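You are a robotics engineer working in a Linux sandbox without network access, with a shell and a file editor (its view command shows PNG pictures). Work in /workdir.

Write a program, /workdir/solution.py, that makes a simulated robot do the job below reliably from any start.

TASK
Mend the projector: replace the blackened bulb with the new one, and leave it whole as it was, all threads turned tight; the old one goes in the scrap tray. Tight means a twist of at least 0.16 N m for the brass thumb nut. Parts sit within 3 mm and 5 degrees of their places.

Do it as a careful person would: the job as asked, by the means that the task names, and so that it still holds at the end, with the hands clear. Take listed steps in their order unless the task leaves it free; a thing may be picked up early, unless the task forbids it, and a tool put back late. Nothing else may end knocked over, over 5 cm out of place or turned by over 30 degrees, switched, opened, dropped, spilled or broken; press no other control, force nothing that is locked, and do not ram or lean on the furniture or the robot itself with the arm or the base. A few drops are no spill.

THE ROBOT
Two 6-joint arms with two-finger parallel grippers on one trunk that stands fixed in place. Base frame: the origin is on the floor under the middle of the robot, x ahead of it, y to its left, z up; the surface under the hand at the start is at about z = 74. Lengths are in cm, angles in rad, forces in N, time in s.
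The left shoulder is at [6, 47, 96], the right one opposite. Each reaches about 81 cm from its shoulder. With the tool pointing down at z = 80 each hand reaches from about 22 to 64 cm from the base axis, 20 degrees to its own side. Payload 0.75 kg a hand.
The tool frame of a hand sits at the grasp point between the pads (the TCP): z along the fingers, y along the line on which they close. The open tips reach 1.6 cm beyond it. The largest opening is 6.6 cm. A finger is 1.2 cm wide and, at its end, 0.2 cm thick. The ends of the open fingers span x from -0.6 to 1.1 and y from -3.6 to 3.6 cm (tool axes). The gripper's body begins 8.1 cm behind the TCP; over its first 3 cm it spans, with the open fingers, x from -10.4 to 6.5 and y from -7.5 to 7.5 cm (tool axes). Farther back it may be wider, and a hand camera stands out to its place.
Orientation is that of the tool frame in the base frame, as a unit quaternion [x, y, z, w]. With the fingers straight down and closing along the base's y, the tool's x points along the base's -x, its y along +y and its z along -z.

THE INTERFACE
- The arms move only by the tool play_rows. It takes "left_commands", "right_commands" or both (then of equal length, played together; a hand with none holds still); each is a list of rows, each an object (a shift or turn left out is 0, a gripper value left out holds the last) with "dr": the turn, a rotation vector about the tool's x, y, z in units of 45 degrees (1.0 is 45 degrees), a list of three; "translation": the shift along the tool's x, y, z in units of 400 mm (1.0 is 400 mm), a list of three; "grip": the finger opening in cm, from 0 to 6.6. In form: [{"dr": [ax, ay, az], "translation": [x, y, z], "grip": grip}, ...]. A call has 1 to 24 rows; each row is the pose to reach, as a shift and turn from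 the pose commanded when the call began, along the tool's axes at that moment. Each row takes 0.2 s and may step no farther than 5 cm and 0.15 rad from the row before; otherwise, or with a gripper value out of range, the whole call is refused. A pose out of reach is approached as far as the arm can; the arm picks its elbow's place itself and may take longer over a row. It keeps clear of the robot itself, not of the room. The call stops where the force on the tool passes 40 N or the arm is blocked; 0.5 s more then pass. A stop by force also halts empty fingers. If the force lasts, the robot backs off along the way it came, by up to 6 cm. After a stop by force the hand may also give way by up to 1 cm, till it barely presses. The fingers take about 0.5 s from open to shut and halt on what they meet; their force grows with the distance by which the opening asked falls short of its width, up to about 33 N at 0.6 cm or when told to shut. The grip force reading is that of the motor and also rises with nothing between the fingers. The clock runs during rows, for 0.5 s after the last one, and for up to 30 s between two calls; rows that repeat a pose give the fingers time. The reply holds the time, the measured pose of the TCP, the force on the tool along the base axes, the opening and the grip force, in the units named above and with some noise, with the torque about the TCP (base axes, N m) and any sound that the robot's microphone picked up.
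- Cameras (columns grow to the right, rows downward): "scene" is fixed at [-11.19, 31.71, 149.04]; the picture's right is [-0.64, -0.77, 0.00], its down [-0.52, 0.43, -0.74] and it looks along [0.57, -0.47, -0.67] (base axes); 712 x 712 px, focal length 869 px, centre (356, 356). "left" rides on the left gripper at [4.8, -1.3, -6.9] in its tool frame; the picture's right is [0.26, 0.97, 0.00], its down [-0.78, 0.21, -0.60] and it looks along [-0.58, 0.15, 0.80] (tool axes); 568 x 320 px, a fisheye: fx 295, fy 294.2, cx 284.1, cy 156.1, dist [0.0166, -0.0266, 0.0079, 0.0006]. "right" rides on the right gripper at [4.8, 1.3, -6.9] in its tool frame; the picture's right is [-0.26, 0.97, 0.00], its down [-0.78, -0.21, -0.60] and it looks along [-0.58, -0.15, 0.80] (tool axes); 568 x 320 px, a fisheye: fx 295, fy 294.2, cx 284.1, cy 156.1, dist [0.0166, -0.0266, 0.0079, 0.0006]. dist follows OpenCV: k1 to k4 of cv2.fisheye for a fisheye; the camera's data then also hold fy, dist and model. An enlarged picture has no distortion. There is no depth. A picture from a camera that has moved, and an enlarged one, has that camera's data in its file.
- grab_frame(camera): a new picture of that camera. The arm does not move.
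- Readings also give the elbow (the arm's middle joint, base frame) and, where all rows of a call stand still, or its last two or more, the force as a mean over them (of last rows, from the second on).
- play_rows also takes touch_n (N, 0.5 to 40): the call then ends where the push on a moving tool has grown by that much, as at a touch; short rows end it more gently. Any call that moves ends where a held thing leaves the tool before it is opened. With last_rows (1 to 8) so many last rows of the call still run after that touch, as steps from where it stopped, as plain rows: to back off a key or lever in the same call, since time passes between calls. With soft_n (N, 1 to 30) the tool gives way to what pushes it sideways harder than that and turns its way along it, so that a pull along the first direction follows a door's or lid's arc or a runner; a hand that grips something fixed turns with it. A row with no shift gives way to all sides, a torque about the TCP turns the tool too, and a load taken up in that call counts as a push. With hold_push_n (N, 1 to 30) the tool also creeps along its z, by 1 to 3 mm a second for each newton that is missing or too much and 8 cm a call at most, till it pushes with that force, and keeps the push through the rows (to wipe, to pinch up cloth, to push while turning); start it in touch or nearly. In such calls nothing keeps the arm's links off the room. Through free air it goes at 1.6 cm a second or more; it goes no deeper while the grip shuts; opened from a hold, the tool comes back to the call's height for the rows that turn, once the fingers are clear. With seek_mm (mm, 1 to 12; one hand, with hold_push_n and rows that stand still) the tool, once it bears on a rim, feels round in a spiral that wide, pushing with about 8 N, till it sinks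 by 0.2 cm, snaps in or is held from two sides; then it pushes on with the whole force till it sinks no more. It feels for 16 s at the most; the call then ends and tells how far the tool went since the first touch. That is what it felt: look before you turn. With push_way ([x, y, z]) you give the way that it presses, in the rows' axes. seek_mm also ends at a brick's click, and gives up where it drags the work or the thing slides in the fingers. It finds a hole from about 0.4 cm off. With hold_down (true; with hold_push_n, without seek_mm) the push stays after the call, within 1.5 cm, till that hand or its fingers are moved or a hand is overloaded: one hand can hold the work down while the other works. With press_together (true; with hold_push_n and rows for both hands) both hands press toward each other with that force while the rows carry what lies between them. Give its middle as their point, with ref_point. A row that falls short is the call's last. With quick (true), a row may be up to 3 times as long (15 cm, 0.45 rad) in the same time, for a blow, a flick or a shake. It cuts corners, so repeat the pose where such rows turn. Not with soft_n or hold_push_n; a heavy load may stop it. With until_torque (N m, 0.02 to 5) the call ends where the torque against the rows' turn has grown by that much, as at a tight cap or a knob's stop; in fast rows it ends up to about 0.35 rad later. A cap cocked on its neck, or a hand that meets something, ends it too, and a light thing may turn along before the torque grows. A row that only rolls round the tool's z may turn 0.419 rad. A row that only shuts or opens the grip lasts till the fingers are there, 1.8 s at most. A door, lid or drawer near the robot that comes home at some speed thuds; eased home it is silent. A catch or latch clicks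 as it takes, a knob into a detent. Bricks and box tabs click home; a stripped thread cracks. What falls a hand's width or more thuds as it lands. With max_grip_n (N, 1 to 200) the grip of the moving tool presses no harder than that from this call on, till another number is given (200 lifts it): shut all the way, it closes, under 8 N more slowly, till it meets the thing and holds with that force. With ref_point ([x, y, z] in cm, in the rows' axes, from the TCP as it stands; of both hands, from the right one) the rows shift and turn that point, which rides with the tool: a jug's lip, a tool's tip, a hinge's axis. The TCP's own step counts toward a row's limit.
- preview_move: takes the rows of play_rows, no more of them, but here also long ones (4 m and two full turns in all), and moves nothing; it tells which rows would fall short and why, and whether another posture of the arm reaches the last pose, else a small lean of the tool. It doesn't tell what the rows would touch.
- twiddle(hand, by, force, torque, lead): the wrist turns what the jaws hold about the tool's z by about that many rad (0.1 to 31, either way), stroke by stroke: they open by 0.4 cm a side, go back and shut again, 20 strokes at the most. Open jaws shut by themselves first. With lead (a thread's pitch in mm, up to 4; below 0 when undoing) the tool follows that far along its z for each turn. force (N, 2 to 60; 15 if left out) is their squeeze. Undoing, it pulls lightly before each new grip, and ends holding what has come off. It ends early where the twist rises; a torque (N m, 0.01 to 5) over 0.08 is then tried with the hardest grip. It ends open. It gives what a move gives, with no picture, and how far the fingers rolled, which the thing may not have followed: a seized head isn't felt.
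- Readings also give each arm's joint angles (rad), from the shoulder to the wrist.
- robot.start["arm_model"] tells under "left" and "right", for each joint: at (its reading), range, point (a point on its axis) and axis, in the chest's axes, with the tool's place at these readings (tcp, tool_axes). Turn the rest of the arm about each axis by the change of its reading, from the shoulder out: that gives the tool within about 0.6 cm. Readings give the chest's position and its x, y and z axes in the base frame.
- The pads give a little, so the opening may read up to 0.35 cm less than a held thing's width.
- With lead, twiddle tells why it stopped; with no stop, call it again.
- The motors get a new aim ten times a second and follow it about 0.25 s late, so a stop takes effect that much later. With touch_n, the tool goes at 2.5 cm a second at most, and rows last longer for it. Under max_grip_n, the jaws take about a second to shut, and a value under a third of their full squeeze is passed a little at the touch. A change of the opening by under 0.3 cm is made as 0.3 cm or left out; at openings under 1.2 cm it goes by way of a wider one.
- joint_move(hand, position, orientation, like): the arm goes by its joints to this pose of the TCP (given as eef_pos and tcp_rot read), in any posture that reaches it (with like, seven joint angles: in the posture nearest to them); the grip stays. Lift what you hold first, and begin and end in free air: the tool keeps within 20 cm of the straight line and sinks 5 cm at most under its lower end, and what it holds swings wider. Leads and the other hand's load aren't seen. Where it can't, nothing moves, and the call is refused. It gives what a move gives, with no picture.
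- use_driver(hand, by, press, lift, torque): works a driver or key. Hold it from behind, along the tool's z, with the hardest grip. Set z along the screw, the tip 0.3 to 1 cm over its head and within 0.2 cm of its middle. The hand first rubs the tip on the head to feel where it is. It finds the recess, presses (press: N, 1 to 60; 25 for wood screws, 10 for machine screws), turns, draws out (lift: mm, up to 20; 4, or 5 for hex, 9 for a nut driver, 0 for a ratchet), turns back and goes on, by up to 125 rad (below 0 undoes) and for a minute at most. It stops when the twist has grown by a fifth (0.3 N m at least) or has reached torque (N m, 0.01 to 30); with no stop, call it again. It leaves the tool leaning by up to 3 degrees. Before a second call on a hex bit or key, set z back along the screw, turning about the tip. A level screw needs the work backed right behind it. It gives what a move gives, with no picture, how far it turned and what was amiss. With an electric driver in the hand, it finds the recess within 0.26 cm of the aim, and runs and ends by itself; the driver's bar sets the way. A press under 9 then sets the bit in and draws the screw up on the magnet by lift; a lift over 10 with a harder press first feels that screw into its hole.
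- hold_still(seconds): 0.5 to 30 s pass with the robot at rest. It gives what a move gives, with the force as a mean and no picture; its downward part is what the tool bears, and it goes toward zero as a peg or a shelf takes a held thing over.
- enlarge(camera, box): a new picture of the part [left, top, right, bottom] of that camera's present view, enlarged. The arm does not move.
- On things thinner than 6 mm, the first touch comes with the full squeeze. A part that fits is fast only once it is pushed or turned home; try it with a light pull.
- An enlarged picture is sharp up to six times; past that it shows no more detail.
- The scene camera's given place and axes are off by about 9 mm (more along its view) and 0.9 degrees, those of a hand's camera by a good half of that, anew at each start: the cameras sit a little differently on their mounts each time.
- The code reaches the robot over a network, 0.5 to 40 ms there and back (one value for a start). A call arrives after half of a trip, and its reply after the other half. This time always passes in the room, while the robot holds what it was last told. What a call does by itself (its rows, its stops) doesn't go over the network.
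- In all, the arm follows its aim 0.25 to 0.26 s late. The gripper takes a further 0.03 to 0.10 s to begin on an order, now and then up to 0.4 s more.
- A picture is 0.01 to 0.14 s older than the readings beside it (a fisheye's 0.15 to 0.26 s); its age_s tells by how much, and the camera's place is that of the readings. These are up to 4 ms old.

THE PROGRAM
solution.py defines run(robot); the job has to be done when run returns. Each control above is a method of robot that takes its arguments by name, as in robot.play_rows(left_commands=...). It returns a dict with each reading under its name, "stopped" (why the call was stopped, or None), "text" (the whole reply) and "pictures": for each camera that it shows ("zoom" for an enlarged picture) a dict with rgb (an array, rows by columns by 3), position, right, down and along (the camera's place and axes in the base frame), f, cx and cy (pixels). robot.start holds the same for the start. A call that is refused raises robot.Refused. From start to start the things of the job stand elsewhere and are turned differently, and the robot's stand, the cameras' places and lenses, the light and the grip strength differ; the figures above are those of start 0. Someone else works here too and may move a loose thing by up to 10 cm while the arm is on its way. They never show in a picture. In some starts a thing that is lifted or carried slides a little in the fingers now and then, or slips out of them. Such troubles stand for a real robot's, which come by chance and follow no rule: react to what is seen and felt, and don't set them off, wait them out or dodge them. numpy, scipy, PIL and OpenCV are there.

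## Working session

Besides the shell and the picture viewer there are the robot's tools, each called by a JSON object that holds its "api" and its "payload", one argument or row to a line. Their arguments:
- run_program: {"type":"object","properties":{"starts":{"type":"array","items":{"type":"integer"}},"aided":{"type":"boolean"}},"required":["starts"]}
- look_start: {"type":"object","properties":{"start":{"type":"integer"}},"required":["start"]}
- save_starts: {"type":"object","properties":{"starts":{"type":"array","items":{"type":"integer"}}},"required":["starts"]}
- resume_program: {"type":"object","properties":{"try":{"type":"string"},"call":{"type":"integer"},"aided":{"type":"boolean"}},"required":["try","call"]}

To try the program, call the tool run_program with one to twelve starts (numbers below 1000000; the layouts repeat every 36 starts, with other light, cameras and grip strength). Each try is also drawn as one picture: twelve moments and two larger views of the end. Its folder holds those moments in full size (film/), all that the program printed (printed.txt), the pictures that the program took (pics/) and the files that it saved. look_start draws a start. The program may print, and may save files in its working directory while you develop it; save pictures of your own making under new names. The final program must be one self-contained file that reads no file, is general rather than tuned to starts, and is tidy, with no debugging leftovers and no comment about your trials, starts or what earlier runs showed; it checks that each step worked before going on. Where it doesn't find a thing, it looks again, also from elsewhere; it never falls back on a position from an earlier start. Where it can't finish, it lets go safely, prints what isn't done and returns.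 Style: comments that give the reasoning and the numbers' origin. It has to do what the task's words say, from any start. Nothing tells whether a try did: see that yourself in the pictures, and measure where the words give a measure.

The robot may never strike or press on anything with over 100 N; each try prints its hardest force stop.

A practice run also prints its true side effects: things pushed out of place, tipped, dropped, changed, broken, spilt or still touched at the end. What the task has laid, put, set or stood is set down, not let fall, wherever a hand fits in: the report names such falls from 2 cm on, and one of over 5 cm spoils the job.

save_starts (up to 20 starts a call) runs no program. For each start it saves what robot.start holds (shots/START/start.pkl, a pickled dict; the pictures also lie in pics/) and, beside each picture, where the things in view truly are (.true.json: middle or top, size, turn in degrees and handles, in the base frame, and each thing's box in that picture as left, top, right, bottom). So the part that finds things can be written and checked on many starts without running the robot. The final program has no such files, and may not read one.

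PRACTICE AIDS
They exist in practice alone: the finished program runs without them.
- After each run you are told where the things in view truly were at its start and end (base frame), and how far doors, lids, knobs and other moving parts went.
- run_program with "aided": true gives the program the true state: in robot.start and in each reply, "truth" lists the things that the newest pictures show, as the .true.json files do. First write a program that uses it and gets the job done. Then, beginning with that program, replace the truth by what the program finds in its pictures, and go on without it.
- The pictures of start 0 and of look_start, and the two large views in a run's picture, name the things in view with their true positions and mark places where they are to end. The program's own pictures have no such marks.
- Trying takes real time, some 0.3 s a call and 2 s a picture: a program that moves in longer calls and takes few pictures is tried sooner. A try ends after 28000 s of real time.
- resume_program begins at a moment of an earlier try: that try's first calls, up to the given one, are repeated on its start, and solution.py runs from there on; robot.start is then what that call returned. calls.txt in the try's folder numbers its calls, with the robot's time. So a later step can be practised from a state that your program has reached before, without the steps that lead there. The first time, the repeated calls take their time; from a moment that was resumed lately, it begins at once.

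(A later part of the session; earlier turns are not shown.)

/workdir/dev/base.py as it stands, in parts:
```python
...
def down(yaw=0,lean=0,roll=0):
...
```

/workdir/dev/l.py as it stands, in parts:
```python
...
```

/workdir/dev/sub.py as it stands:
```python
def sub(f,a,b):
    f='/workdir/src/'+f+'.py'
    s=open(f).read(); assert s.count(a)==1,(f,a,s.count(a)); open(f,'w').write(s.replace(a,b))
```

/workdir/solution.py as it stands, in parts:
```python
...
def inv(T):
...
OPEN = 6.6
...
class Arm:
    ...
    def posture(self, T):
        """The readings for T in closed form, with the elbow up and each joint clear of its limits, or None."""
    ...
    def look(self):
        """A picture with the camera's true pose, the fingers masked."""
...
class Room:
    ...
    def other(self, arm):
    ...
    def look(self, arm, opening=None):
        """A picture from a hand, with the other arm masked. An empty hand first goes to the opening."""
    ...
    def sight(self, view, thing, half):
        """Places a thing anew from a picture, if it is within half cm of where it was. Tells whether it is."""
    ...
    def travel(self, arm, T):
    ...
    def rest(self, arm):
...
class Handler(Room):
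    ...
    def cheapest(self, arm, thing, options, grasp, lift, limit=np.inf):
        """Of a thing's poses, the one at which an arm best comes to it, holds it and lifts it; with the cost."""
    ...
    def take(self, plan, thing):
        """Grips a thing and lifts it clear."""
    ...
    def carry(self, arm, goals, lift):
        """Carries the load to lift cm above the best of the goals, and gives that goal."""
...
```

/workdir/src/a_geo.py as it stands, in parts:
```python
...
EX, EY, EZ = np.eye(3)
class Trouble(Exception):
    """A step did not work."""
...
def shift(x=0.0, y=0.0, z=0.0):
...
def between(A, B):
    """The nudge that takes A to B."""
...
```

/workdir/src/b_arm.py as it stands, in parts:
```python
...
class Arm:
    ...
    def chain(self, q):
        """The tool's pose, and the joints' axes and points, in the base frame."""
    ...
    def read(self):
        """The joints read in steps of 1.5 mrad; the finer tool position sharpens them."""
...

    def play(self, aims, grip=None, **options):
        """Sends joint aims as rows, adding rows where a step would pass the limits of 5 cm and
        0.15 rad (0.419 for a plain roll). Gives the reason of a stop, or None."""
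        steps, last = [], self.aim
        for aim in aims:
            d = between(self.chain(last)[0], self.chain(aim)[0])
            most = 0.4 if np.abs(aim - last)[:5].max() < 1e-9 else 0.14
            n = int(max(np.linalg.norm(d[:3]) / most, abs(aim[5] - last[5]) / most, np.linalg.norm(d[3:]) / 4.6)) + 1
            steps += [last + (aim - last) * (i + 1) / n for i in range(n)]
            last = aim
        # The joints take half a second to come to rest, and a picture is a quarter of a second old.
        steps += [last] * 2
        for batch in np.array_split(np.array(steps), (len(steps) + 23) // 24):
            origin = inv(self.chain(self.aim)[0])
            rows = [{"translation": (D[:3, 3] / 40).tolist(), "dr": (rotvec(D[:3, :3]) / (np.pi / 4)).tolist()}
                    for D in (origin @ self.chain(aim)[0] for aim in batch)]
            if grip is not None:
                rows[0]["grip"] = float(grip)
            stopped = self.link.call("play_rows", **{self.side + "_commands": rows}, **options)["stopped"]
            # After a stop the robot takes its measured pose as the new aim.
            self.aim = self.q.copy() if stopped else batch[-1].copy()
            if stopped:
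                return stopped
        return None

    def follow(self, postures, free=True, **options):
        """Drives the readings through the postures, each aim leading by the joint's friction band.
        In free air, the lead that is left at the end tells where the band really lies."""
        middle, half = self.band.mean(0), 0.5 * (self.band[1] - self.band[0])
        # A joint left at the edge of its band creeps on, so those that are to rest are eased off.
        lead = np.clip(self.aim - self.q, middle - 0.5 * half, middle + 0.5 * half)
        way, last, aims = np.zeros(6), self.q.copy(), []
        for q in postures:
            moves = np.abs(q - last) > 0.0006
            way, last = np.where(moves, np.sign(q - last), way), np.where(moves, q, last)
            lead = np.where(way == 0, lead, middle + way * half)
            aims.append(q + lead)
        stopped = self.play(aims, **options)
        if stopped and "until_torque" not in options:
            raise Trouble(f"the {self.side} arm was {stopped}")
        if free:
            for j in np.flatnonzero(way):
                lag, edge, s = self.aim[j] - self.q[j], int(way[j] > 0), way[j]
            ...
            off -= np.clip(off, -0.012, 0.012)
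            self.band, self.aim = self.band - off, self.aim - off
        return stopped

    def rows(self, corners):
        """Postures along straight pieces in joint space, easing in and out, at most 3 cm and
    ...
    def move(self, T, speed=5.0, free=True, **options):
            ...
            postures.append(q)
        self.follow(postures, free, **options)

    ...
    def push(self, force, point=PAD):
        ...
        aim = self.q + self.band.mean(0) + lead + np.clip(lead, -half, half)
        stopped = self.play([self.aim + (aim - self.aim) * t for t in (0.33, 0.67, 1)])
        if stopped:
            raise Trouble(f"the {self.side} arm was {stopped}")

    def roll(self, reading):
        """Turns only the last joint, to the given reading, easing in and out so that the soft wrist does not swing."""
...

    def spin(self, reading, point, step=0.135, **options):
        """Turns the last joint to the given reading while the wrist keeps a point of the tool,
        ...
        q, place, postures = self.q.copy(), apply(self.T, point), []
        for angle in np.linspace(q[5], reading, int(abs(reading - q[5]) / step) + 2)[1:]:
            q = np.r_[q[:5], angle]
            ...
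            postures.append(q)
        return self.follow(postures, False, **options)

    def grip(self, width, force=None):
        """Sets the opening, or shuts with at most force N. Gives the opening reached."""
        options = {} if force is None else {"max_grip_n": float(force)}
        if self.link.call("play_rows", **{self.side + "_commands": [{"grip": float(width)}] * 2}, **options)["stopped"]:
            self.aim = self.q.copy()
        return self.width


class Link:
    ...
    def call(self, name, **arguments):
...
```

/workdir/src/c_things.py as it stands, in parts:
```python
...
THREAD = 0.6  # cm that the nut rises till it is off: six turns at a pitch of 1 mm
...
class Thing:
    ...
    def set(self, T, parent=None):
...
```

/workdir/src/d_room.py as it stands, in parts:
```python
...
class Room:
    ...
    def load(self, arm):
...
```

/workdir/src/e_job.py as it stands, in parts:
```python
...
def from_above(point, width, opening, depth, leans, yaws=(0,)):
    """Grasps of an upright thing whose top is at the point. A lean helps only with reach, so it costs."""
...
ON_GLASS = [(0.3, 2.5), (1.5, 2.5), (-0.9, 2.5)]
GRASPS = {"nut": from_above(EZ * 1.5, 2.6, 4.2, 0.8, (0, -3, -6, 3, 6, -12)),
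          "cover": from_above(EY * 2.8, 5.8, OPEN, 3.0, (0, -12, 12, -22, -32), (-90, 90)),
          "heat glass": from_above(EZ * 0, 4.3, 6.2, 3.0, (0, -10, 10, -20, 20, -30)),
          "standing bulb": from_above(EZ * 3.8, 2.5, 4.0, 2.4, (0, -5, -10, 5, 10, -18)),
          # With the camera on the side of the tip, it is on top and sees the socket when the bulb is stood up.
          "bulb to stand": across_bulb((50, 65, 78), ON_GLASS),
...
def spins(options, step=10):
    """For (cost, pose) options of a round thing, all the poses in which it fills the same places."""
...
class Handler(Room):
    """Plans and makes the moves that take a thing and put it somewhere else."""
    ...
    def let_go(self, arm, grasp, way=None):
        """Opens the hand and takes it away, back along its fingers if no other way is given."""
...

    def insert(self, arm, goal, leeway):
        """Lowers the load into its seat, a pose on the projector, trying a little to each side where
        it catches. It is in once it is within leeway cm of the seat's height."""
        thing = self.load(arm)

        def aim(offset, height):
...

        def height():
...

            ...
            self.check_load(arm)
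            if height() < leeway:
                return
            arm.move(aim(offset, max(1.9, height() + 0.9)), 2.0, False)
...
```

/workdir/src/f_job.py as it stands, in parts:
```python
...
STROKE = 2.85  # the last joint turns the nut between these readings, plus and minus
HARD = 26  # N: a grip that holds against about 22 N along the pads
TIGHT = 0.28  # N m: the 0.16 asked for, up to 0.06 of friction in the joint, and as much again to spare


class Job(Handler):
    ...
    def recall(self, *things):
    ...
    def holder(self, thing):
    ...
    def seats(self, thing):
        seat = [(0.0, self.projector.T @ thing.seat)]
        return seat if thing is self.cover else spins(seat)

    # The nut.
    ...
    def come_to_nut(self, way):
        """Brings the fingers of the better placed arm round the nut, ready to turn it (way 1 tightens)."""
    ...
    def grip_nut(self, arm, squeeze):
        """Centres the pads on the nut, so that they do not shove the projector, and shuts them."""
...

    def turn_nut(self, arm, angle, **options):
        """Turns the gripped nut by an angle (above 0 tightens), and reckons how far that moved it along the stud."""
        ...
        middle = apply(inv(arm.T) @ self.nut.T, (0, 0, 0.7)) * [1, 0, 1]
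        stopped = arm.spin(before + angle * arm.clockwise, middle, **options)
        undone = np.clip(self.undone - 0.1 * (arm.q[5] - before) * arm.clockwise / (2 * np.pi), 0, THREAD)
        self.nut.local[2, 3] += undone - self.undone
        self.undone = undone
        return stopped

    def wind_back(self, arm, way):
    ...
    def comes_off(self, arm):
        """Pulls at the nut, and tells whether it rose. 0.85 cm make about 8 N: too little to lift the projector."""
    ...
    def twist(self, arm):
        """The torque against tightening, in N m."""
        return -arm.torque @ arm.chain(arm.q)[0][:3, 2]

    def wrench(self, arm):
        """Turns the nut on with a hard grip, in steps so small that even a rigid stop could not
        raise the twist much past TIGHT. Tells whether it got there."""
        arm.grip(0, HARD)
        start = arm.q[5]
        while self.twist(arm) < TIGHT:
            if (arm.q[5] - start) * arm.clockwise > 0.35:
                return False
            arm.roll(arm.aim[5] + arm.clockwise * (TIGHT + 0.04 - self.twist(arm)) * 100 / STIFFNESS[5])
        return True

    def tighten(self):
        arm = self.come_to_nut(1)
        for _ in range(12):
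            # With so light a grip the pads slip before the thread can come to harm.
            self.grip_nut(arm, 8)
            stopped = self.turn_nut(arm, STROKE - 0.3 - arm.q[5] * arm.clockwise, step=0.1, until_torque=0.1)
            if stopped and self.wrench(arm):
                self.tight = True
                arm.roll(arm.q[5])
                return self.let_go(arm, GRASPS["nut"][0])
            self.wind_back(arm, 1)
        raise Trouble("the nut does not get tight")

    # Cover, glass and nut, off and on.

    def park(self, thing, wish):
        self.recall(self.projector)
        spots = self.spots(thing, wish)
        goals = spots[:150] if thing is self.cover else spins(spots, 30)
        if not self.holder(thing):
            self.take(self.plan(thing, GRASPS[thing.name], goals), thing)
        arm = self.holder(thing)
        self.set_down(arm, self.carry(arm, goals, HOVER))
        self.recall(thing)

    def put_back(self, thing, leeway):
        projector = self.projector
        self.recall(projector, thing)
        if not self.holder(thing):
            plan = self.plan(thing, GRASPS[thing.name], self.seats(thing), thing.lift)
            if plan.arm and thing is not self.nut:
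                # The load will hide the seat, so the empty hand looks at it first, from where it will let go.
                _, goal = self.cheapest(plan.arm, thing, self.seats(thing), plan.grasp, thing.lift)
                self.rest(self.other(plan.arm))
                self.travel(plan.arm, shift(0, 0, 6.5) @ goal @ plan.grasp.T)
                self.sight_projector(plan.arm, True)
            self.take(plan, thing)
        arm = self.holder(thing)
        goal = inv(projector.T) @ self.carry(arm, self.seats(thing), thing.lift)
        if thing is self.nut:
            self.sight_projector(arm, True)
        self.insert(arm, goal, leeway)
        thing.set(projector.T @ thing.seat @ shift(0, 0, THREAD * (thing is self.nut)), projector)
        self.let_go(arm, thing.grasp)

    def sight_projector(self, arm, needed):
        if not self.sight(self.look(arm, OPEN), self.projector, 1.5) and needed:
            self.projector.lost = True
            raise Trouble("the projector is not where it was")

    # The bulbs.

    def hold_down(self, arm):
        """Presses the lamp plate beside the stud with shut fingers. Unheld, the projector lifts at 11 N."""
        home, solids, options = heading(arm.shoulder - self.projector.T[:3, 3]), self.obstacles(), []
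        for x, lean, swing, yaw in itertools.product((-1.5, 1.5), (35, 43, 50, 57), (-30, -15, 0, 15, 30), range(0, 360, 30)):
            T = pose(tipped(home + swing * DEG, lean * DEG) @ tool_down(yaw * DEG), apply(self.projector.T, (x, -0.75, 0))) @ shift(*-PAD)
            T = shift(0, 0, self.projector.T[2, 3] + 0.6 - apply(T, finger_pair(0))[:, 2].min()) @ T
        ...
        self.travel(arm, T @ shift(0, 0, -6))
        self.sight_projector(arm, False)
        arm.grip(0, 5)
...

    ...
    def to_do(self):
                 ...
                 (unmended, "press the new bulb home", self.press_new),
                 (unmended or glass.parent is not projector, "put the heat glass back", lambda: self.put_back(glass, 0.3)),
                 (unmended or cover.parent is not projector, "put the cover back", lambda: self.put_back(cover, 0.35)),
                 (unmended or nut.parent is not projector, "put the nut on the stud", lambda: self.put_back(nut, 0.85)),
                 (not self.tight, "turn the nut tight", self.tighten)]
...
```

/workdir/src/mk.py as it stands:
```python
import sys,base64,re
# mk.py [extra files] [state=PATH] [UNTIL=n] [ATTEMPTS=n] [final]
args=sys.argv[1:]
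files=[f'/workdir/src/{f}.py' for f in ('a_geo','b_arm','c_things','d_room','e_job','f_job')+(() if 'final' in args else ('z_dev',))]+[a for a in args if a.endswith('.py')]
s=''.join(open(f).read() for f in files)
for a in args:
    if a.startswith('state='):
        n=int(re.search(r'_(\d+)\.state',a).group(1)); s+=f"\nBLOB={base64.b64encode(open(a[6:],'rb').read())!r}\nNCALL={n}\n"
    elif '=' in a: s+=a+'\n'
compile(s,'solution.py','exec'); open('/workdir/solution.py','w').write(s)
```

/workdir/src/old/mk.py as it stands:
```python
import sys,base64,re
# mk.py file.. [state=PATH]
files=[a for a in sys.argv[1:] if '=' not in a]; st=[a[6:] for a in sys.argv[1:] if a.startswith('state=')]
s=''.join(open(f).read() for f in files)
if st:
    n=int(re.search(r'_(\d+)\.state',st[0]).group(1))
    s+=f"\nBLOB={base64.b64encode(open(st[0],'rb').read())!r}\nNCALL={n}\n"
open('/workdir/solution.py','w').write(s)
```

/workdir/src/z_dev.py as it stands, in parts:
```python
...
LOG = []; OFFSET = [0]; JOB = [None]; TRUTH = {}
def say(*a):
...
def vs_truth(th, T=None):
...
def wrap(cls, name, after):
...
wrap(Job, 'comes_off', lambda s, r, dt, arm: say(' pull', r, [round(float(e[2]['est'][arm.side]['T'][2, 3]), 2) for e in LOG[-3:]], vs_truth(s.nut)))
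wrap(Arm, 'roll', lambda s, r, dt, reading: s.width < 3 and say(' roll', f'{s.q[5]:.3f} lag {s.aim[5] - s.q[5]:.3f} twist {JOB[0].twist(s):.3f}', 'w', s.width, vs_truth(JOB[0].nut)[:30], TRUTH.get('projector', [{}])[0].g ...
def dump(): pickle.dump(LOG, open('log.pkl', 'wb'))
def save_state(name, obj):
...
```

View /workdir/runs/019_start3/film.png

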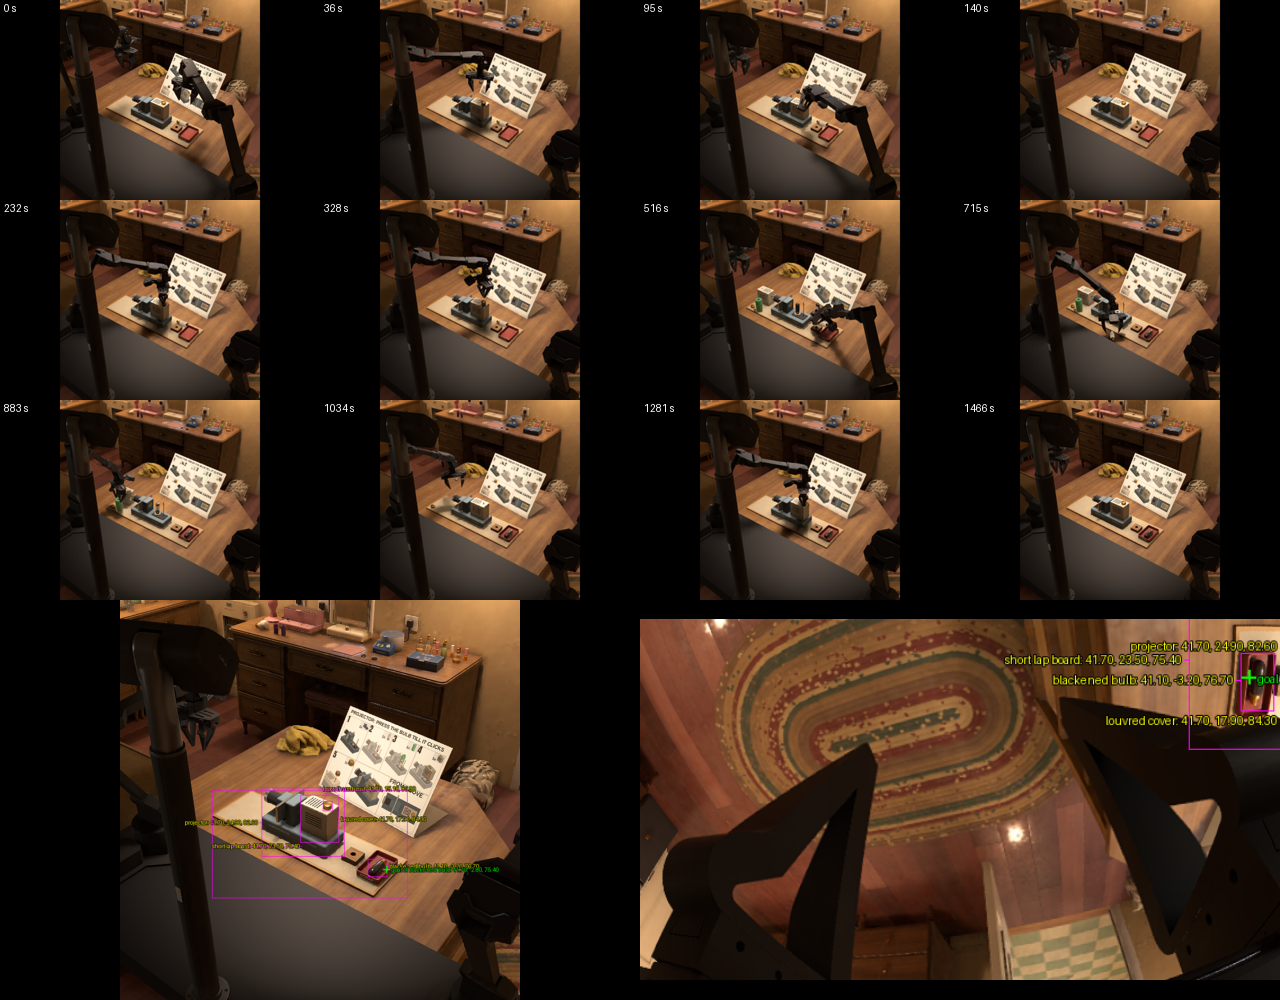

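```bash
cd /workdir; tail -8 runs/019_start3/trace.txt | cut -c1-150; python3 dev/l.py 019_start3 left 697 706 447 | cut -c1-220 | sed 's/q \[.*lag/lag/'
```

```text
[787 1446s]  roll 2.601 lag -0.034 twist 0.216 w 2.5 TRUE [ 0.   0.  89.9] y-117 t0 -90.0
[788 1448s]  roll 2.599 lag -0.042 twist 0.157 w 2.5 TRUE [ 0.   0.  89.9] y-117 t0 -90.0
[789 1449s]  roll 2.581 lag -0.040 twist 0.194 w 2.5 TRUE [ 0.   0.  89.9] y-117 t0 -90.0
[790 1450s]  roll 2.573 lag -0.044 twist 0.215 w 2.5 TRUE [ 0.   0.  89.9] y-117 t0 -90.0
[791 1452s]  roll 2.555 lag -0.036 twist 0.201 w 2.5 TRUE [ 0.   0.  89.9] y-117 t0 -90.0
[792 1453s]  roll 2.545 lag -0.037 twist 0.288 w 2.5 TRUE [ 0.   0.  89.9] y-117 t0 -90.0
[793 1454s]  roll 2.546 lag -0.001 twist -0.047 w 2.5 TRUE [ 0.   0.  89.9] y-117 t0 -90.0
[797 1466s] travel left [-15.38  33.2  106.04] q [-0.08 -0.51  2.04  0.    1.65 -0.07] err [-0.84 -0.06  0.25] 0.1s
697 1312.3 lef=2 max=8.0 [ 0.04  0.04 89.79] lag [-11  -8  -8   7   4  -2] F [-2.5, 2.1, 0.1] Mz -0.04 w 2.54 9.4 
698 1313.3 lef=19 unt=0.1 [-0.01  0.1  89.81] lag [0 0 0 0 0 0] F [-3.3, 1.7, 0.4] Mz -0.17 w 2.54 9.4 stopped in row 3 (left hand): the torque grew by the
699 1314.2 lef=2 max=26.0 [ 0.    0.1  89.79] lag [ 0  1 -1  0  2  0] F [1.6, -2.5, 3.2] Mz -0.05 w 2.5 24.6 
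700 1315.6 lef=4 [-0.01  0.08 89.8 ] lag [  1   0  -1  -3   2 -25] F [2.2, -1.6, 1.6] Mz 0.1 w 2.5 24.9 
701 1316.9 lef=4 [ 0.01  0.09 89.8 ] lag [  0   0  -1   0   3 -32] F [-1.7, 2.5, 0.8] Mz 0.12 w 2.5 25.4 
702 1318.2 lef=4 [ 0.02  0.06 89.79] lag [  1   0  -1  -1   4 -31] F [1.7, -2.2, 0.8] Mz 0.14 w 2.5 24.9 
703 1319.6 lef=4 [-0.    0.08 89.8 ] lag [  1   1  -1  -1   3 -28] F [-2.3, 2.5, 0.1] Mz 0.1 w 2.5 25.0 
704 1320.9 lef=4 [ 0.02  0.08 89.79] lag [  1   1  -2  -2   4 -33] F [2.0, -2.2, 2.0] Mz 0.14 w 2.5 24.3 
705 1322.2 lef=4 [-0.    0.09 89.8 ] lag [  2   0  -1  -3   2 -36] F [-2.2, 1.1, -0.8] Mz 0.16 w 2.5 24.7 
706 1323.6 lef=4 [-0.   0.1 89.8] lag [  2   0  -1  -3   2 -37] F [-2.6, 1.4, 0.0] Mz 0.17 w 2.5 24.5 
```

```bash
cd /workdir; python3 - <<'E'
exec(open('dev/sub.py').read())
s=open('src/f_job.py').read()
a=s.index('    def wrench'); b=s.index('    # Cover, glass and nut')
s=s[:a]+'''    def wrench(self, arm):
        """Turns the nut on in small steps with the hardest grip, till the twist is well over TIGHT or
        the pads slip. Gives the twist, as a mean since one reading is off by about 0.03 N m."""
        arm.grip(0, 200)
        twists = []
        for step in range(20):
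            arm.roll(arm.aim[5] + 0.025 * arm.clockwise)
            twists.append(self.twist(arm))
            twist = np.mean(twists[-4:])
            if (step > 2 and twist > 1.5 * TIGHT) or (step > 4 and twist < 0.3 * TIGHT):
                break
        arm.roll(arm.q[5])
        return twist

    def tighten(self):
        arm = self.come_to_nut(1)
        for _ in range(12):
            # The strokes are made with so light a grip that the pads slip once the nut is down.
            self.grip_nut(arm, 9)
            if self.undone < 0.02:
                self.tight = self.wrench(arm) > TIGHT
                if self.tight:
                    return self.let_go(arm, GRASPS["nut"][0])
                arm.grip(0, 9)
            self.turn_nut(arm, min(STROKE - arm.q[5] * arm.clockwise, self.undone * 20 * np.pi + 1.5))
            self.wind_back(arm, 1)
        raise Trouble("the nut does not get tight")

    def takes_thread(self, arm):
        """Gives the held nut a part of a turn and a pull. It is too near to tell by its height whether it is
        on the stud or only on the stud's tip, from where it would fall."""
        nut, held = self.nut, self.nut.local
        nut.set(self.projector.T @ nut.seat @ shift(0, 0, THREAD), self.projector)
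        self.undone = THREAD
        self.turn_nut(arm, np.clip(STROKE - arm.q[5] * arm.clockwise, 0.1, 1.6))
        if self.comes_off(arm):
            nut.parent, nut.local = arm, held
        return nut.parent is self.projector

'''+s[b:]
open('src/f_job.py','w').write(s)
sub('f_job','''        """The torque against tightening, in N m."""
        return -arm.torque @ arm.chain(arm.q)[0][:3, 2]
''','''        """The torque against tightening in N m, less the 0.04 that the last joint takes when it runs free."""
        return -arm.torque @ arm.chain(arm.q)[0][:3, 2] - 0.04
''')
sub('f_job','''TIGHT = 0.28  # N m: the 0.16 asked for, up to 0.06 of friction in the joint, and as much again to spare
''','''TIGHT = 0.16  # N m, as the task asks
''')
sub('f_job','''    def turn_nut(self, arm, angle, **options):''','''    def turn_nut(self, arm, angle):''')
sub('f_job','''        stopped = arm.spin(before + angle * arm.clockwise, middle, **options)
''','''        arm.spin(before + angle * arm.clockwise, middle)
''')
sub('f_job','''        self.undone = undone
        return stopped
''','''        self.undone = undone
''')
sub('b_arm','''    def spin(self, reading, point, step=0.135, **options):''','''    def spin(self, reading, point):''')
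sub('b_arm','''int(abs(reading - q[5]) / step) + 2)''','''int(abs(reading - q[5]) / 0.135) + 2)''')
sub('b_arm','''        return self.follow(postures, False, **options)
''','''        self.follow(postures, False)
''')
sub('b_arm','''    def play(self, aims, grip=None, **options):
        """Sends joint aims as rows, adding rows where a step would pass the limits of 5 cm and
        0.15 rad (0.419 for a plain roll). Gives the reason of a stop, or None."""
''','''    def play(self, aims):
        """Sends joint aims as rows, adding rows where a step would pass the limits of 5 cm and
        0.15 rad (0.419 for a plain roll)."""
''')
sub('b_arm','''            if grip is not None:
                rows[0]["grip"] = float(grip)
            stopped = self.link.call("play_rows", **{self.side + "_commands": rows}, **options)["stopped"]
            # After a stop the robot takes its measured pose as the new aim.
            self.aim = self.q.copy() if stopped else batch[-1].copy()
            if stopped:
                return stopped
        return None

    def follow(self, postures, free=True, **options):''','''            self.send(rows)
            self.aim = batch[-1].copy()

    def send(self, rows, **options):
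        stopped = self.link.call("play_rows", **{self.side + "_commands": rows}, **options)["stopped"]
        if stopped:
            # After a stop the robot takes its measured pose as the new aim.
            self.aim = self.q.copy()
            raise Trouble(stopped.split(";")[0])

    def follow(self, postures, free=True):''')
sub('b_arm','''        stopped = self.play(aims, **options)
        if stopped and "until_torque" not in options:
            raise Trouble(f"the {self.side} arm was {stopped}")
''','''        self.play(aims)
''')
sub('b_arm','''self.aim - off
        return stopped
''','''self.aim - off
''')
sub('b_arm','''free=True, **options):
        """Goes along''','''free=True):
        """Goes along''')
sub('b_arm','''        self.follow(postures, free, **options)''','''        self.follow(postures, free)''')
sub('b_arm','''        stopped = self.play([self.aim + (aim - self.aim) * t for t in (0.33, 0.67, 1)])
        if stopped:
            raise Trouble(f"the {self.side} arm was {stopped}")
''','''        self.play([self.aim + (aim - self.aim) * t for t in (0.33, 0.67, 1)])
''')
sub('b_arm','''        if self.link.call("play_rows", **{self.side + "_commands": [{"grip": float(width)}] * 2}, **options)["stopped"]:
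            self.aim = self.q.copy()
''','''        self.send([{"grip": float(width)}] * 2, **options)
''')
sub('e_job','''    def insert(self, arm, goal, leeway):
        """Lowers the load into its seat, a pose on the projector, trying a little to each side where
        it catches. It is in once it is within leeway cm of the seat's height."""''','''    def insert(self, arm, goal, leeway, proof=None):
        """Lowers the load into its seat, a pose on the projector, trying a little to each side where it
        catches. It is in once it is within leeway cm of the seat's height, and any further proof succeeds."""''')
sub('e_job','''            if height() < leeway:
''','''            if height() < leeway and (proof is None or proof(arm)):
''')
sub('f_job','''        if thing is self.nut:
            self.sight_projector(arm, True)
        self.insert(arm, goal, leeway)
        thing.set(projector.T @ thing.seat @ shift(0, 0, THREAD * (thing is self.nut)), projector)
''','''        if thing is self.nut:
            self.sight_projector(arm, True)
            self.insert(arm, goal, leeway, self.takes_thread)
        else:
            self.insert(arm, goal, leeway)
            thing.set(projector.T @ thing.seat, projector)
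''')
sub('f_job','''        seat = [(0.0, self.projector.T @ thing.seat)]
        return seat if thing is self.cover else spins(seat)
''','''        seat = [(0.0, self.projector.T @ thing.seat)]
        return seat if thing is self.cover else spins(seat)
''')
sub('f_job','put_back(glass, 0.3)','put_back(glass, 0.2)')
sub('e_job','''from_above(EZ * 1.5, 2.6, 4.2, 0.8, (0''','''from_above(EZ * 1.5, 2.6, 4.2, 1.0, (0''')
sub('z_dev','''wrap(Arm, 'roll', lambda s, r, dt, reading: s.width < 3 and say(' roll', f'{s.q[5]:.3f} lag {s.aim[5] - s.q[5]:.3f} twist {JOB[0].twist(s):.3f}', 'w', s.width, vs_truth(JOB[0].nut)[:30], TRUTH.get('projector', [{}])[0].get('yaw')))
''','''wrap(Job, 'wrench', lambda s, r, dt, arm: say(' wrench', f'{r:.3f}', [int(1000 * e[2][arm.side + '_wrist_torque'][2]) for e in LOG[-21:] if e[0] == 'play_rows'], 'grip', LOG[-1][2][arm.side + '_finger_force'], vs_truth(s.nut)[:30], TRUTH.get('projector', [{}])[0].get('yaw')))
_cl = Handler.check_load
def _check_load(self, arm):
    r = _cl(self, arm); th = self.load(arm); d = between(self.projector.T @ th.seat, th.T)[3:]
    if np.hypot(*d[:2]) < 1 and d[2] < 1.75: say('  height', th.name, f'{d[2]:.2f}', vs_truth(th)[:24])
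    return r
Handler.check_load = _check_load
''')
E
sed -n '/def seats/,/spins(seat)/p' src/f_job.py; grep -n "def recover" -A16 src/f_job.py
```

```text
    def seats(self, thing):
        seat = [(0.0, self.projector.T @ thing.seat)]
        return seat if thing is self.cover else spins(seat)
320:    def recover(self):
321-        """After trouble: notes what has slipped out, opens the empty hands a little and backs off."""
322-        self.pressing = None
323-        for arm in self.arms:
324-            arm.play([arm.q + arm.band.mean(0)])
325-            if self.load(arm) and not self.holds(arm):
326-                self.lose(self.load(arm))
327-            if self.load(arm) is None and arm.width < OPEN - 0.3:
328-                arm.grip(min(arm.width + 1.2, OPEN))
329-        for arm in self.arms:
330-            ways = [way for way in self.ways_out(arm, arm.q, self.scene(arm)) if len(way) == 4]
331-            if ways and arm.T[2, 3] < 95:
332-                arm.follow(ways[0 if self.load(arm) else -1], False)
333-
334-    def to_do(self):
335-        """The steps that are left as things stand, each with its name."""
336-        projector, nut, cover, glass, old, new = self.projector, self.nut, self.cover, self.glass, self.old, self.new
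```

```bash
cd /workdir; python3 src/mk.py ATTEMPTS=3 && python3 -m pyflakes solution.py 2>/dev/null | head; grep -n "takes_thread\|def wrench\|def send\|def reach\|def mislay" src/*.py; sed -n '/def carry/,/return goal/p' src/e_job.py
```

```text
src/b_arm.py:155:    def reach(self, T, q):
src/b_arm.py:286:    def send(self, rows, **options):
src/c_things.py:93:    def mislay(self):
src/f_job.py:112:    def wrench(self, arm):
src/f_job.py:140:    def takes_thread(self, arm):
src/f_job.py:179:            self.insert(arm, goal, leeway, self.takes_thread)
    def carry(self, arm, goals, lift):
        """Carries the load to lift cm above the best of the goals, and gives that goal."""
        thing = self.load(arm)
        _, goal = self.cheapest(arm, thing, goals, thing.grasp._replace(T=inv(thing.local)), lift)
        if goal is None:
            raise Trouble(f"the {arm.side} arm cannot bring the {thing.name} to its place")
        self.rest(self.other(arm))
        self.travel(arm, shift(0, 0, lift) @ goal @ inv(thing.local))
        self.check_load(arm)
        return goal
```

```bash
cd /workdir; python3 - <<'E'
exec(open('dev/sub.py').read())
s=open('src/f_job.py').read()
a=s.index('    def put_back'); b=s.index('    def sight_projector')
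s=s[:a]+'''    def put_back(self, thing, leeway):
        projector = self.projector
        self.recall(projector, thing)
        if not self.holder(thing):
            plan = self.plan(thing, GRASPS[thing.name], self.seats(thing), thing.lift)
            if plan.arm:
                # The load will hide the seat, so the empty hand looks at it first, from where it will let go.
                _, goal = self.cheapest(plan.arm, thing, self.seats(thing), plan.grasp, thing.lift)
                self.rest(self.other(plan.arm))
                self.travel(plan.arm, shift(0, 0, 6.5) @ goal @ plan.grasp.T)
                self.sight_projector(plan.arm)
            self.take(plan, thing)
        arm = self.holder(thing)
        self.insert(arm, inv(projector.T) @ self.carry(arm, self.seats(thing), thing.lift), leeway)
        thing.set(projector.T @ thing.seat, projector)
        self.let_go(arm, thing.grasp)

    def start_nut(self):
        nut, projector = self.nut, self.projector
        self.recall(projector, nut)
        if not self.holder(nut):
            self.take(self.plan(nut, GRASPS["nut"], self.seats(nut), nut.lift), nut)
        arm = self.holder(nut)
        # The last joint must be left room to start the nut on its thread.
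        postures = [(T, arm.posture(T @ inv(nut.local))) for _, T in self.seats(nut)]
        goals = [(3.0 * (q[5] * arm.clockwise > STROKE - 1.6), T) for T, q in postures if q is not None]
        goal = inv(projector.T) @ self.carry(arm, goals, nut.lift)
        self.sight_projector(arm)
        self.insert(arm, goal, 0.8, self.takes_thread)
        self.let_go(arm, nut.grasp)

'''+s[b:]
s=s.replace('''    def sight_projector(self, arm, needed):
        if not self.sight(self.look(arm, OPEN), self.projector, 1.5) and needed:
''','''    def sight_projector(self, arm):
        if not self.sight(self.look(arm, OPEN), self.projector, 1.5):
''').replace("self.sight_projector(arm, True)","self.sight_projector(arm)").replace("self.sight_projector(arm, False)","self.sight(self.look(arm, OPEN), self.projector, 1.5)")
s=s.replace('lambda: self.put_back(nut, 0.85))','self.start_nut)')
open('src/f_job.py','w').write(s)
E
python3 src/mk.py ATTEMPTS=3; python3 - <<'E'
import ast,builtins,sys
src=open('/workdir/solution.py').read(); t=ast.parse(src)
names={n.id for n in ast.walk(t) if isinstance(n,ast.Name) and isinstance(n.ctx,ast.Load)}
defined={n.id for n in ast.walk(t) if isinstance(n,ast.Name) and not isinstance(n.ctx,ast.Load)}|{n.name for n in ast.walk(t) if isinstance(n,(ast.FunctionDef,ast.ClassDef))}|{a.arg for n in ast.walk(t) if isinstance(n,ast.arguments) for a in n.args+n.kwonlyargs+[x for x in (n.vararg,n.kwarg) if x]}|{(a.asname or a.name) for n in ast.walk(t) if isinstance(n,(ast.Import,ast.ImportFrom)) for a in n.names}|{n.name for n in ast.walk(t) if isinstance(n,ast.ExceptHandler)}|set(dir(builtins))
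print(names-defined, sys.version)
E
```

```text
{'FIX', 'BLOB', 'NCALL'} 3.13.15 (main, Aug  5 2026, 12:25:43) [GCC 15.3.0]
```

{"api": "run_program", "payload": {
  "starts": [40,38,43,54,42,37,46,61,47,41,44,45],
  "aided": true
}}

```text
start 40: the program ran to its end; ended at 370 s after 176 calls; force stops 0; side effects: none; picture: runs/020_start40/film.png
truly, at the start (base frame, cm): louvred cover middle [41.7, 2.9, 84.3], turned -90.0 degrees; new bulb middle [34.5, -9.2, 76.3], turned -111.0 degrees; brass thumb nut middle [41.7, 0.1, 89.9], turned -90.0 degrees; scrap tray top [41.7, -17.8, 75.4], turned -90.0 degrees; projector middle [41.7, 9.9, 82.6], turned -90.0 degrees; scrap tray middle [41.7, -17.8, 76.1], turned -90.0 degrees; short lap board middle [41.7, 8.5, 75.4], turned -90.0 degrees; projector leaflet middle [65.0, -1.9, 87.3], turned -90.0 degrees
truly, at the end (base frame, cm): louvred cover middle [39.4, 2.9, 84.3], turned -97.0 degrees; new bulb middle [34.5, -9.2, 76.3], turned -111.0 degrees; brass thumb nut middle [39.0, 0.1, 90.5], turned 27.0 degrees; scrap tray top [41.7, -17.8, 75.4], turned -90.0 degrees; projector middle [40.2, 9.8, 82.6], turned -97.0 degrees; short lap board middle [41.7, 8.5, 75.4], turned -90.0 degrees; scrap tray middle [41.7, -17.8, 76.1], turned -90.0 degrees; projector leaflet middle [65.0, -1.9, 87.3], turned -90.0 degrees
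trouble unscrew the nut the fingers met something short of the nut
trouble unscrew the nut stopped in row 10 (left hand): the held thing left the tool
trouble unscrew the nut stopped in row 13 (left hand): the held thing left the tool
gave up at unscrew the nut

start 38: the program ran to its end; ended at 1185 s after 637 calls; force stops 0; side effects: none; picture: runs/020_start38/film.png
truly, at the start (base frame, cm): louvred cover middle [36.7, 7.9, 84.3], turned -90.0 degrees; new bulb middle [38.4, -0.2, 76.2], turned -92.0 degrees; brass thumb nut middle [36.7, 5.1, 89.9], turned -90.0 degrees; scrap tray top [38.5, -11.4, 75.4], turned -91.0 degrees; projector middle [36.7, 14.9, 82.6], turned -90.0 degrees; short lap board middle [36.7, 13.5, 75.4], turned -90.0 degrees; scrap tray middle [38.5, -11.4, 76.1], turned -91.0 degrees; projector leaflet middle [62.2, 16.2, 87.3], turned -78.0 degrees
truly, at the end (base frame, cm): louvred cover middle [36.4, 7.8, 84.3], turned -92.0 degrees; brass thumb nut middle [36.3, 5.0, 89.9], turned -3.0 degrees; blackened bulb middle [38.1, -11.5, 76.7], turned 70.0 degrees; scrap tray top [38.5, -11.4, 75.4], turned -91.0 degrees; projector middle [36.5, 14.8, 82.6], turned -91.0 degrees
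done

start 43: the program ran to its end; ended at 1234 s after 709 calls; force stops 0; side effects: lamp cover is still touched; picture: runs/020_start43/film.png
truly, at the start (base frame, cm): louvred cover middle [41.7, 7.9, 84.3], turned -90.0 degrees; new bulb middle [49.7, -5.0, 76.2], turned -55.0 degrees; brass thumb nut middle [41.7, 5.1, 89.9], turned -90.0 degrees; scrap tray top [34.1, -9.9, 75.4], turned 174.0 degrees; scrap tray middle [34.1, -9.9, 76.1], turned 174.0 degrees; projector middle [41.7, 14.9, 82.6], turned -90.0 degrees; short lap board middle [41.7, 13.5, 75.4], turned -90.0 degrees
truly, at the end (base frame, cm): louvred cover middle [41.8, 8.0, 85.7], turned -93.0 degrees; brass thumb nut middle [36.0, 41.1, 75.7], turned 124.0 degrees; blackened bulb middle [34.8, -9.7, 76.7], turned 12.0 degrees; scrap tray top [34.2, -10.0, 75.4], turned 174.0 degrees; projector middle [41.6, 14.8, 82.6], turned -91.0 degrees; short lap board middle [41.8, 13.4, 75.4], turned -90.0 degrees; scrap tray middle [34.2, -10.0, 76.1], turned 174.0 degrees; projector leaflet middle [68.4, 20.3, 87.3], turned -83.0 degrees
trouble lay the old bulb in the tray something is under the old bulb
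trouble put the cover back the cover does not go into its seat
trouble put the cover back the left arm has no free way to [-0.3  2.3 99.1]
trouble put the cover back the left arm has no free way to [-0.3  2.3 99.1]
gave up at put the cover back

start 54: the program ran to its end; ended at 1304 s after 648 calls; force stops 0; side effects: none; picture: runs/020_start54/film.png
truly, at the start (base frame, cm): louvred cover middle [51.7, 12.9, 84.3], turned -90.0 degrees; new bulb middle [50.8, 4.3, 76.2], turned -91.0 degrees; brass thumb nut middle [51.7, 10.1, 89.9], turned -90.0 degrees; scrap tray top [54.2, -9.1, 75.4], turned 33.0 degrees; scrap tray middle [54.2, -9.1, 76.1], turned 33.0 degrees; projector middle [51.7, 19.9, 82.6], turned -90.0 degrees; short lap board middle [51.7, 18.5, 75.4], turned -90.0 degrees
truly, at the end (base frame, cm): green heat glass middle [51.4, 14.5, 84.3], turned -8.0 degrees; louvred cover middle [55.0, 43.0, 79.9], turned -90.0 degrees; new bulb middle [51.4, 14.4, 84.1], turned -169.0 degrees; brass thumb nut middle [45.5, 46.2, 75.7], turned 150.0 degrees; blackened bulb middle [54.7, -8.7, 76.6], turned 32.0 degrees; scrap tray top [54.3, -9.1, 75.4], turned 33.0 degrees; projector middle [51.5, 19.8, 82.6], turned -91.0 degrees; short lap board middle [51.7, 18.5, 75.4], turned -90.0 degrees; scrap tray middle [54.3, -9.1, 76.1], turned 33.0 degrees; projector leaflet middle [80.5, 14.1, 87.3], turned -99.0 degrees
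trouble unscrew the nut the fingers met something short of the nut
trouble put the cover back the projector is not where it was
trouble put the cover back the projector is nowhere to be seen
trouble put the cover back the projector is nowhere to be seen
gave up at put the cover back

start 42: the program ran to its end; ended at 1202 s after 652 calls; force stops 0; side effects: none; picture: runs/020_start42/film.png
truly, at the start (base frame, cm): louvred cover middle [41.7, -2.1, 84.3], turned -90.0 degrees; new bulb middle [36.7, -13.1, 76.2], turned -38.0 degrees; brass thumb nut middle [41.7, -4.9, 89.9], turned -90.0 degrees; scrap tray top [41.7, -22.8, 75.4], turned -90.0 degrees; projector middle [41.7, 4.9, 82.6], turned -90.0 degrees; short lap board middle [41.7, 3.5, 75.4], turned -90.0 degrees; scrap tray middle [41.7, -22.8, 76.1], turned -90.0 degrees
truly, at the end (base frame, cm): louvred cover middle [40.6, -2.4, 84.3], turned -94.0 degrees; brass thumb nut middle [40.3, -5.1, 89.9], turned -53.0 degrees; blackened bulb middle [41.6, -23.0, 76.7], turned -90.0 degrees; scrap tray top [41.7, -22.8, 75.4], turned -90.0 degrees; scrap tray middle [41.7, -22.8, 76.1], turned -90.0 degrees
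done

start 37: the program ran to its end; ended at 1249 s after 671 calls; force stops 0; side effects: none; picture: runs/020_start37/film.png
truly, at the start (base frame, cm): louvred cover middle [36.7, 7.9, 84.3], turned -90.0 degrees; new bulb middle [28.4, -7.2, 76.3], turned -7.0 degrees; brass thumb nut middle [36.7, 5.1, 89.9], turned -90.0 degrees; scrap tray top [36.7, -12.8, 75.4], turned -90.0 degrees; projector middle [36.7, 14.9, 82.6], turned -90.0 degrees; scrap tray middle [36.7, -12.8, 76.1], turned -90.0 degrees; short lap board middle [36.7, 13.5, 75.4], turned -90.0 degrees; projector leaflet middle [63.9, 4.6, 87.3], turned -76.0 degrees
truly, at the end (base frame, cm): louvred cover middle [35.7, 7.9, 84.3], turned -93.0 degrees; brass thumb nut middle [35.6, 5.1, 89.9], turned -69.0 degrees; blackened bulb middle [37.2, -13.1, 76.7], turned -92.0 degrees; scrap tray top [36.7, -12.7, 75.4], turned -90.0 degrees; projector middle [36.1, 14.9, 82.6], turned -93.0 degrees
trouble lay the old bulb in the tray the old bulb is not where it was
done

start 46: the program ran to its end; ended at 1209 s after 659 calls; force stops 0; side effects: none; picture: runs/020_start46/film.png
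truly, at the start (base frame, cm): louvred cover middle [41.7, 2.9, 84.3], turned -90.0 degrees; new bulb middle [38.9, -5.5, 76.3], turned 108.0 degrees; brass thumb nut middle [41.7, 0.1, 89.9], turned -90.0 degrees; scrap tray top [34.0, -14.7, 75.4], turned -117.0 degrees; projector middle [41.7, 9.9, 82.6], turned -90.0 degrees; scrap tray middle [34.0, -14.7, 76.1], turned -117.0 degrees; short lap board middle [41.7, 8.5, 75.4], turned -90.0 degrees; projector leaflet middle [71.2, 3.5, 87.3], turned -99.0 degrees
truly, at the end (base frame, cm): louvred cover middle [40.6, 2.8, 84.3], turned -93.0 degrees; brass thumb nut middle [40.4, 0.0, 89.9], turned 17.0 degrees; blackened bulb middle [34.9, -14.1, 76.7], turned 41.0 degrees; scrap tray top [34.0, -14.7, 75.4], turned -117.0 degrees
trouble stand the new bulb in the socket the new bulb is not where it was
done

start 61: the program ran to its end; ended at 1293 s after 713 calls; force stops 0; side effects: none; picture: runs/020_start61/film.png
truly, at the start (base frame, cm): louvred cover middle [46.7, 12.9, 84.3], turned -90.0 degrees; new bulb middle [46.0, 4.5, 76.2], turned -96.0 degrees; brass thumb nut middle [46.7, 10.1, 89.9], turned -90.0 degrees; scrap tray top [46.7, -7.8, 75.4], turned -90.0 degrees; projector middle [46.7, 19.9, 82.6], turned -90.0 degrees; scrap tray middle [46.7, -7.8, 76.1], turned -90.0 degrees; short lap board middle [46.7, 18.5, 75.4], turned -90.0 degrees
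truly, at the end (base frame, cm): louvred cover middle [46.3, 12.7, 84.3], turned -92.0 degrees; brass thumb nut middle [46.3, 9.9, 89.9], turned 60.0 degrees; blackened bulb middle [47.1, -8.0, 76.7], turned -109.0 degrees; scrap tray top [46.8, -7.9, 75.4], turned -90.0 degrees; projector middle [46.5, 19.7, 82.6], turned -91.0 degrees
done

start 47: the program ran to its end; ended at 1387 s after 744 calls; force stops 0; side effects: none; picture: runs/020_start47/film.png
truly, at the start (base frame, cm): louvred cover middle [41.7, 7.9, 84.3], turned -90.0 degrees; new bulb middle [46.3, -3.5, 76.3], turned -11.0 degrees; brass thumb nut middle [41.7, 5.1, 89.9], turned -90.0 degrees; scrap tray top [33.0, -8.5, 75.4], turned 102.0 degrees; projector middle [41.7, 14.9, 82.6], turned -90.0 degrees; short lap board middle [41.7, 13.5, 75.4], turned -90.0 degrees; scrap tray middle [33.0, -8.5, 76.1], turned 102.0 degrees; projector leaflet middle [71.5, 10.9, 87.3], turned -102.0 degrees
truly, at the end (base frame, cm): louvred cover middle [41.0, 7.8, 84.3], turned -92.0 degrees; brass thumb nut middle [40.9, 5.0, 89.9], turned -70.0 degrees; blackened bulb middle [33.6, -8.8, 76.7], turned 102.0 degrees; scrap tray top [33.0, -8.5, 75.4], turned 102.0 degrees; projector middle [41.3, 14.8, 82.6], turned -92.0 degrees
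trouble set the cover aside stopped in row 9 (left hand): the held thing left the tool
done

start 41: the program ran to its end; ended at 1556 s after 846 calls; force stops 0; side effects: none; picture: runs/020_start41/film.png
truly, at the start (base frame, cm): louvred cover middle [41.7, 7.9, 84.3], turned -90.0 degrees; new bulb middle [48.9, -3.3, 76.3], turned 117.0 degrees; brass thumb nut middle [41.7, 5.1, 89.9], turned -90.0 degrees; scrap tray top [32.7, -8.5, 75.4], turned -117.0 degrees; projector middle [41.7, 14.9, 82.6], turned -90.0 degrees; short lap board middle [41.7, 13.5, 75.4], turned -90.0 degrees; scrap tray middle [32.7, -8.5, 76.1], turned -117.0 degrees; projector leaflet middle [69.1, 7.4, 87.3], turned -100.0 degrees
truly, at the end (base frame, cm): louvred cover middle [41.0, 7.8, 84.3], turned -92.0 degrees; brass thumb nut middle [41.4, 3.1, 89.9], turned 167.0 degrees; blackened bulb middle [32.7, -8.4, 76.7], turned 63.0 degrees; scrap tray top [32.7, -8.5, 75.4], turned -117.0 degrees; projector middle [41.3, 14.8, 82.6], turned -92.0 degrees; short lap board middle [41.7, 13.5, 75.4], turned -90.0 degrees; projector leaflet middle [69.1, 7.4, 87.3], turned -100.0 degrees
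trouble turn the nut tight the fingers shut to 0.0 cm on the nut
trouble put the nut on the stud the nut is nowhere to be seen
trouble put the nut on the stud the nut is nowhere to be seen
gave up at put the nut on the stud

start 44: the program ran to its end; ended at 448 s after 227 calls; force stops 0; side effects: none; picture: runs/020_start44/film.png
truly, at the start (base frame, cm): louvred cover middle [36.7, 2.9, 84.3], turned -90.0 degrees; new bulb middle [31.4, -11.1, 76.3], turned -22.0 degrees; brass thumb nut middle [36.7, 0.1, 89.9], turned -90.0 degrees; scrap tray top [41.9, -17.6, 75.4], turned -78.0 degrees; projector middle [36.7, 9.9, 82.6], turned -90.0 degrees; scrap tray middle [41.9, -17.6, 76.1], turned -78.0 degrees; short lap board middle [36.7, 8.5, 75.4], turned -90.0 degrees; projector leaflet middle [64.9, 2.3, 87.3], turned -102.0 degrees
truly, at the end (base frame, cm): green heat glass middle [30.4, 30.3, 79.3], turned -122.0 degrees; louvred cover middle [40.0, 33.0, 79.9], turned -135.0 degrees; new bulb middle [31.4, -11.1, 76.3], turned -22.0 degrees; brass thumb nut middle [30.3, 36.2, 75.7], turned 91.0 degrees; blackened bulb middle [36.4, 4.5, 84.1], turned -91.0 degrees; scrap tray top [41.9, -17.6, 75.4], turned -78.0 degrees; projector middle [36.5, 9.9, 82.6], turned -91.0 degrees; short lap board middle [36.7, 8.5, 75.4], turned -90.0 degrees
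trouble pull the old bulb the left hand cannot hold the projector down
trouble pull the old bulb the left hand cannot hold the projector down
trouble pull the old bulb the left hand cannot hold the projector down
gave up at pull the old bulb

start 45: the program ran to its end; ended at 1221 s after 672 calls; force stops 0; side effects: none; picture: runs/020_start45/film.png
truly, at the start (base frame, cm): louvred cover middle [41.7, 7.9, 84.3], turned -90.0 degrees; new bulb middle [36.8, -3.8, 76.3], turned -35.0 degrees; brass thumb nut middle [41.7, 5.1, 89.9], turned -90.0 degrees; scrap tray top [41.7, -12.8, 75.4], turned -90.0 degrees; projector middle [41.7, 14.9, 82.6], turned -90.0 degrees; short lap board middle [41.7, 13.5, 75.4], turned -90.0 degrees; scrap tray middle [41.7, -12.8, 76.1], turned -90.0 degrees
truly, at the end (base frame, cm): louvred cover middle [40.8, 7.8, 84.3], turned -93.0 degrees; brass thumb nut middle [40.7, 5.1, 89.9], turned -161.0 degrees; blackened bulb middle [41.5, -13.0, 76.7], turned -111.0 degrees; scrap tray top [41.7, -12.8, 75.4], turned -90.0 degrees
trouble put the heat glass back stopped in row 8 (left hand): the held thing left the tool
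trouble put the cover back stopped in row 8 (left hand): the held thing left the tool
done
```

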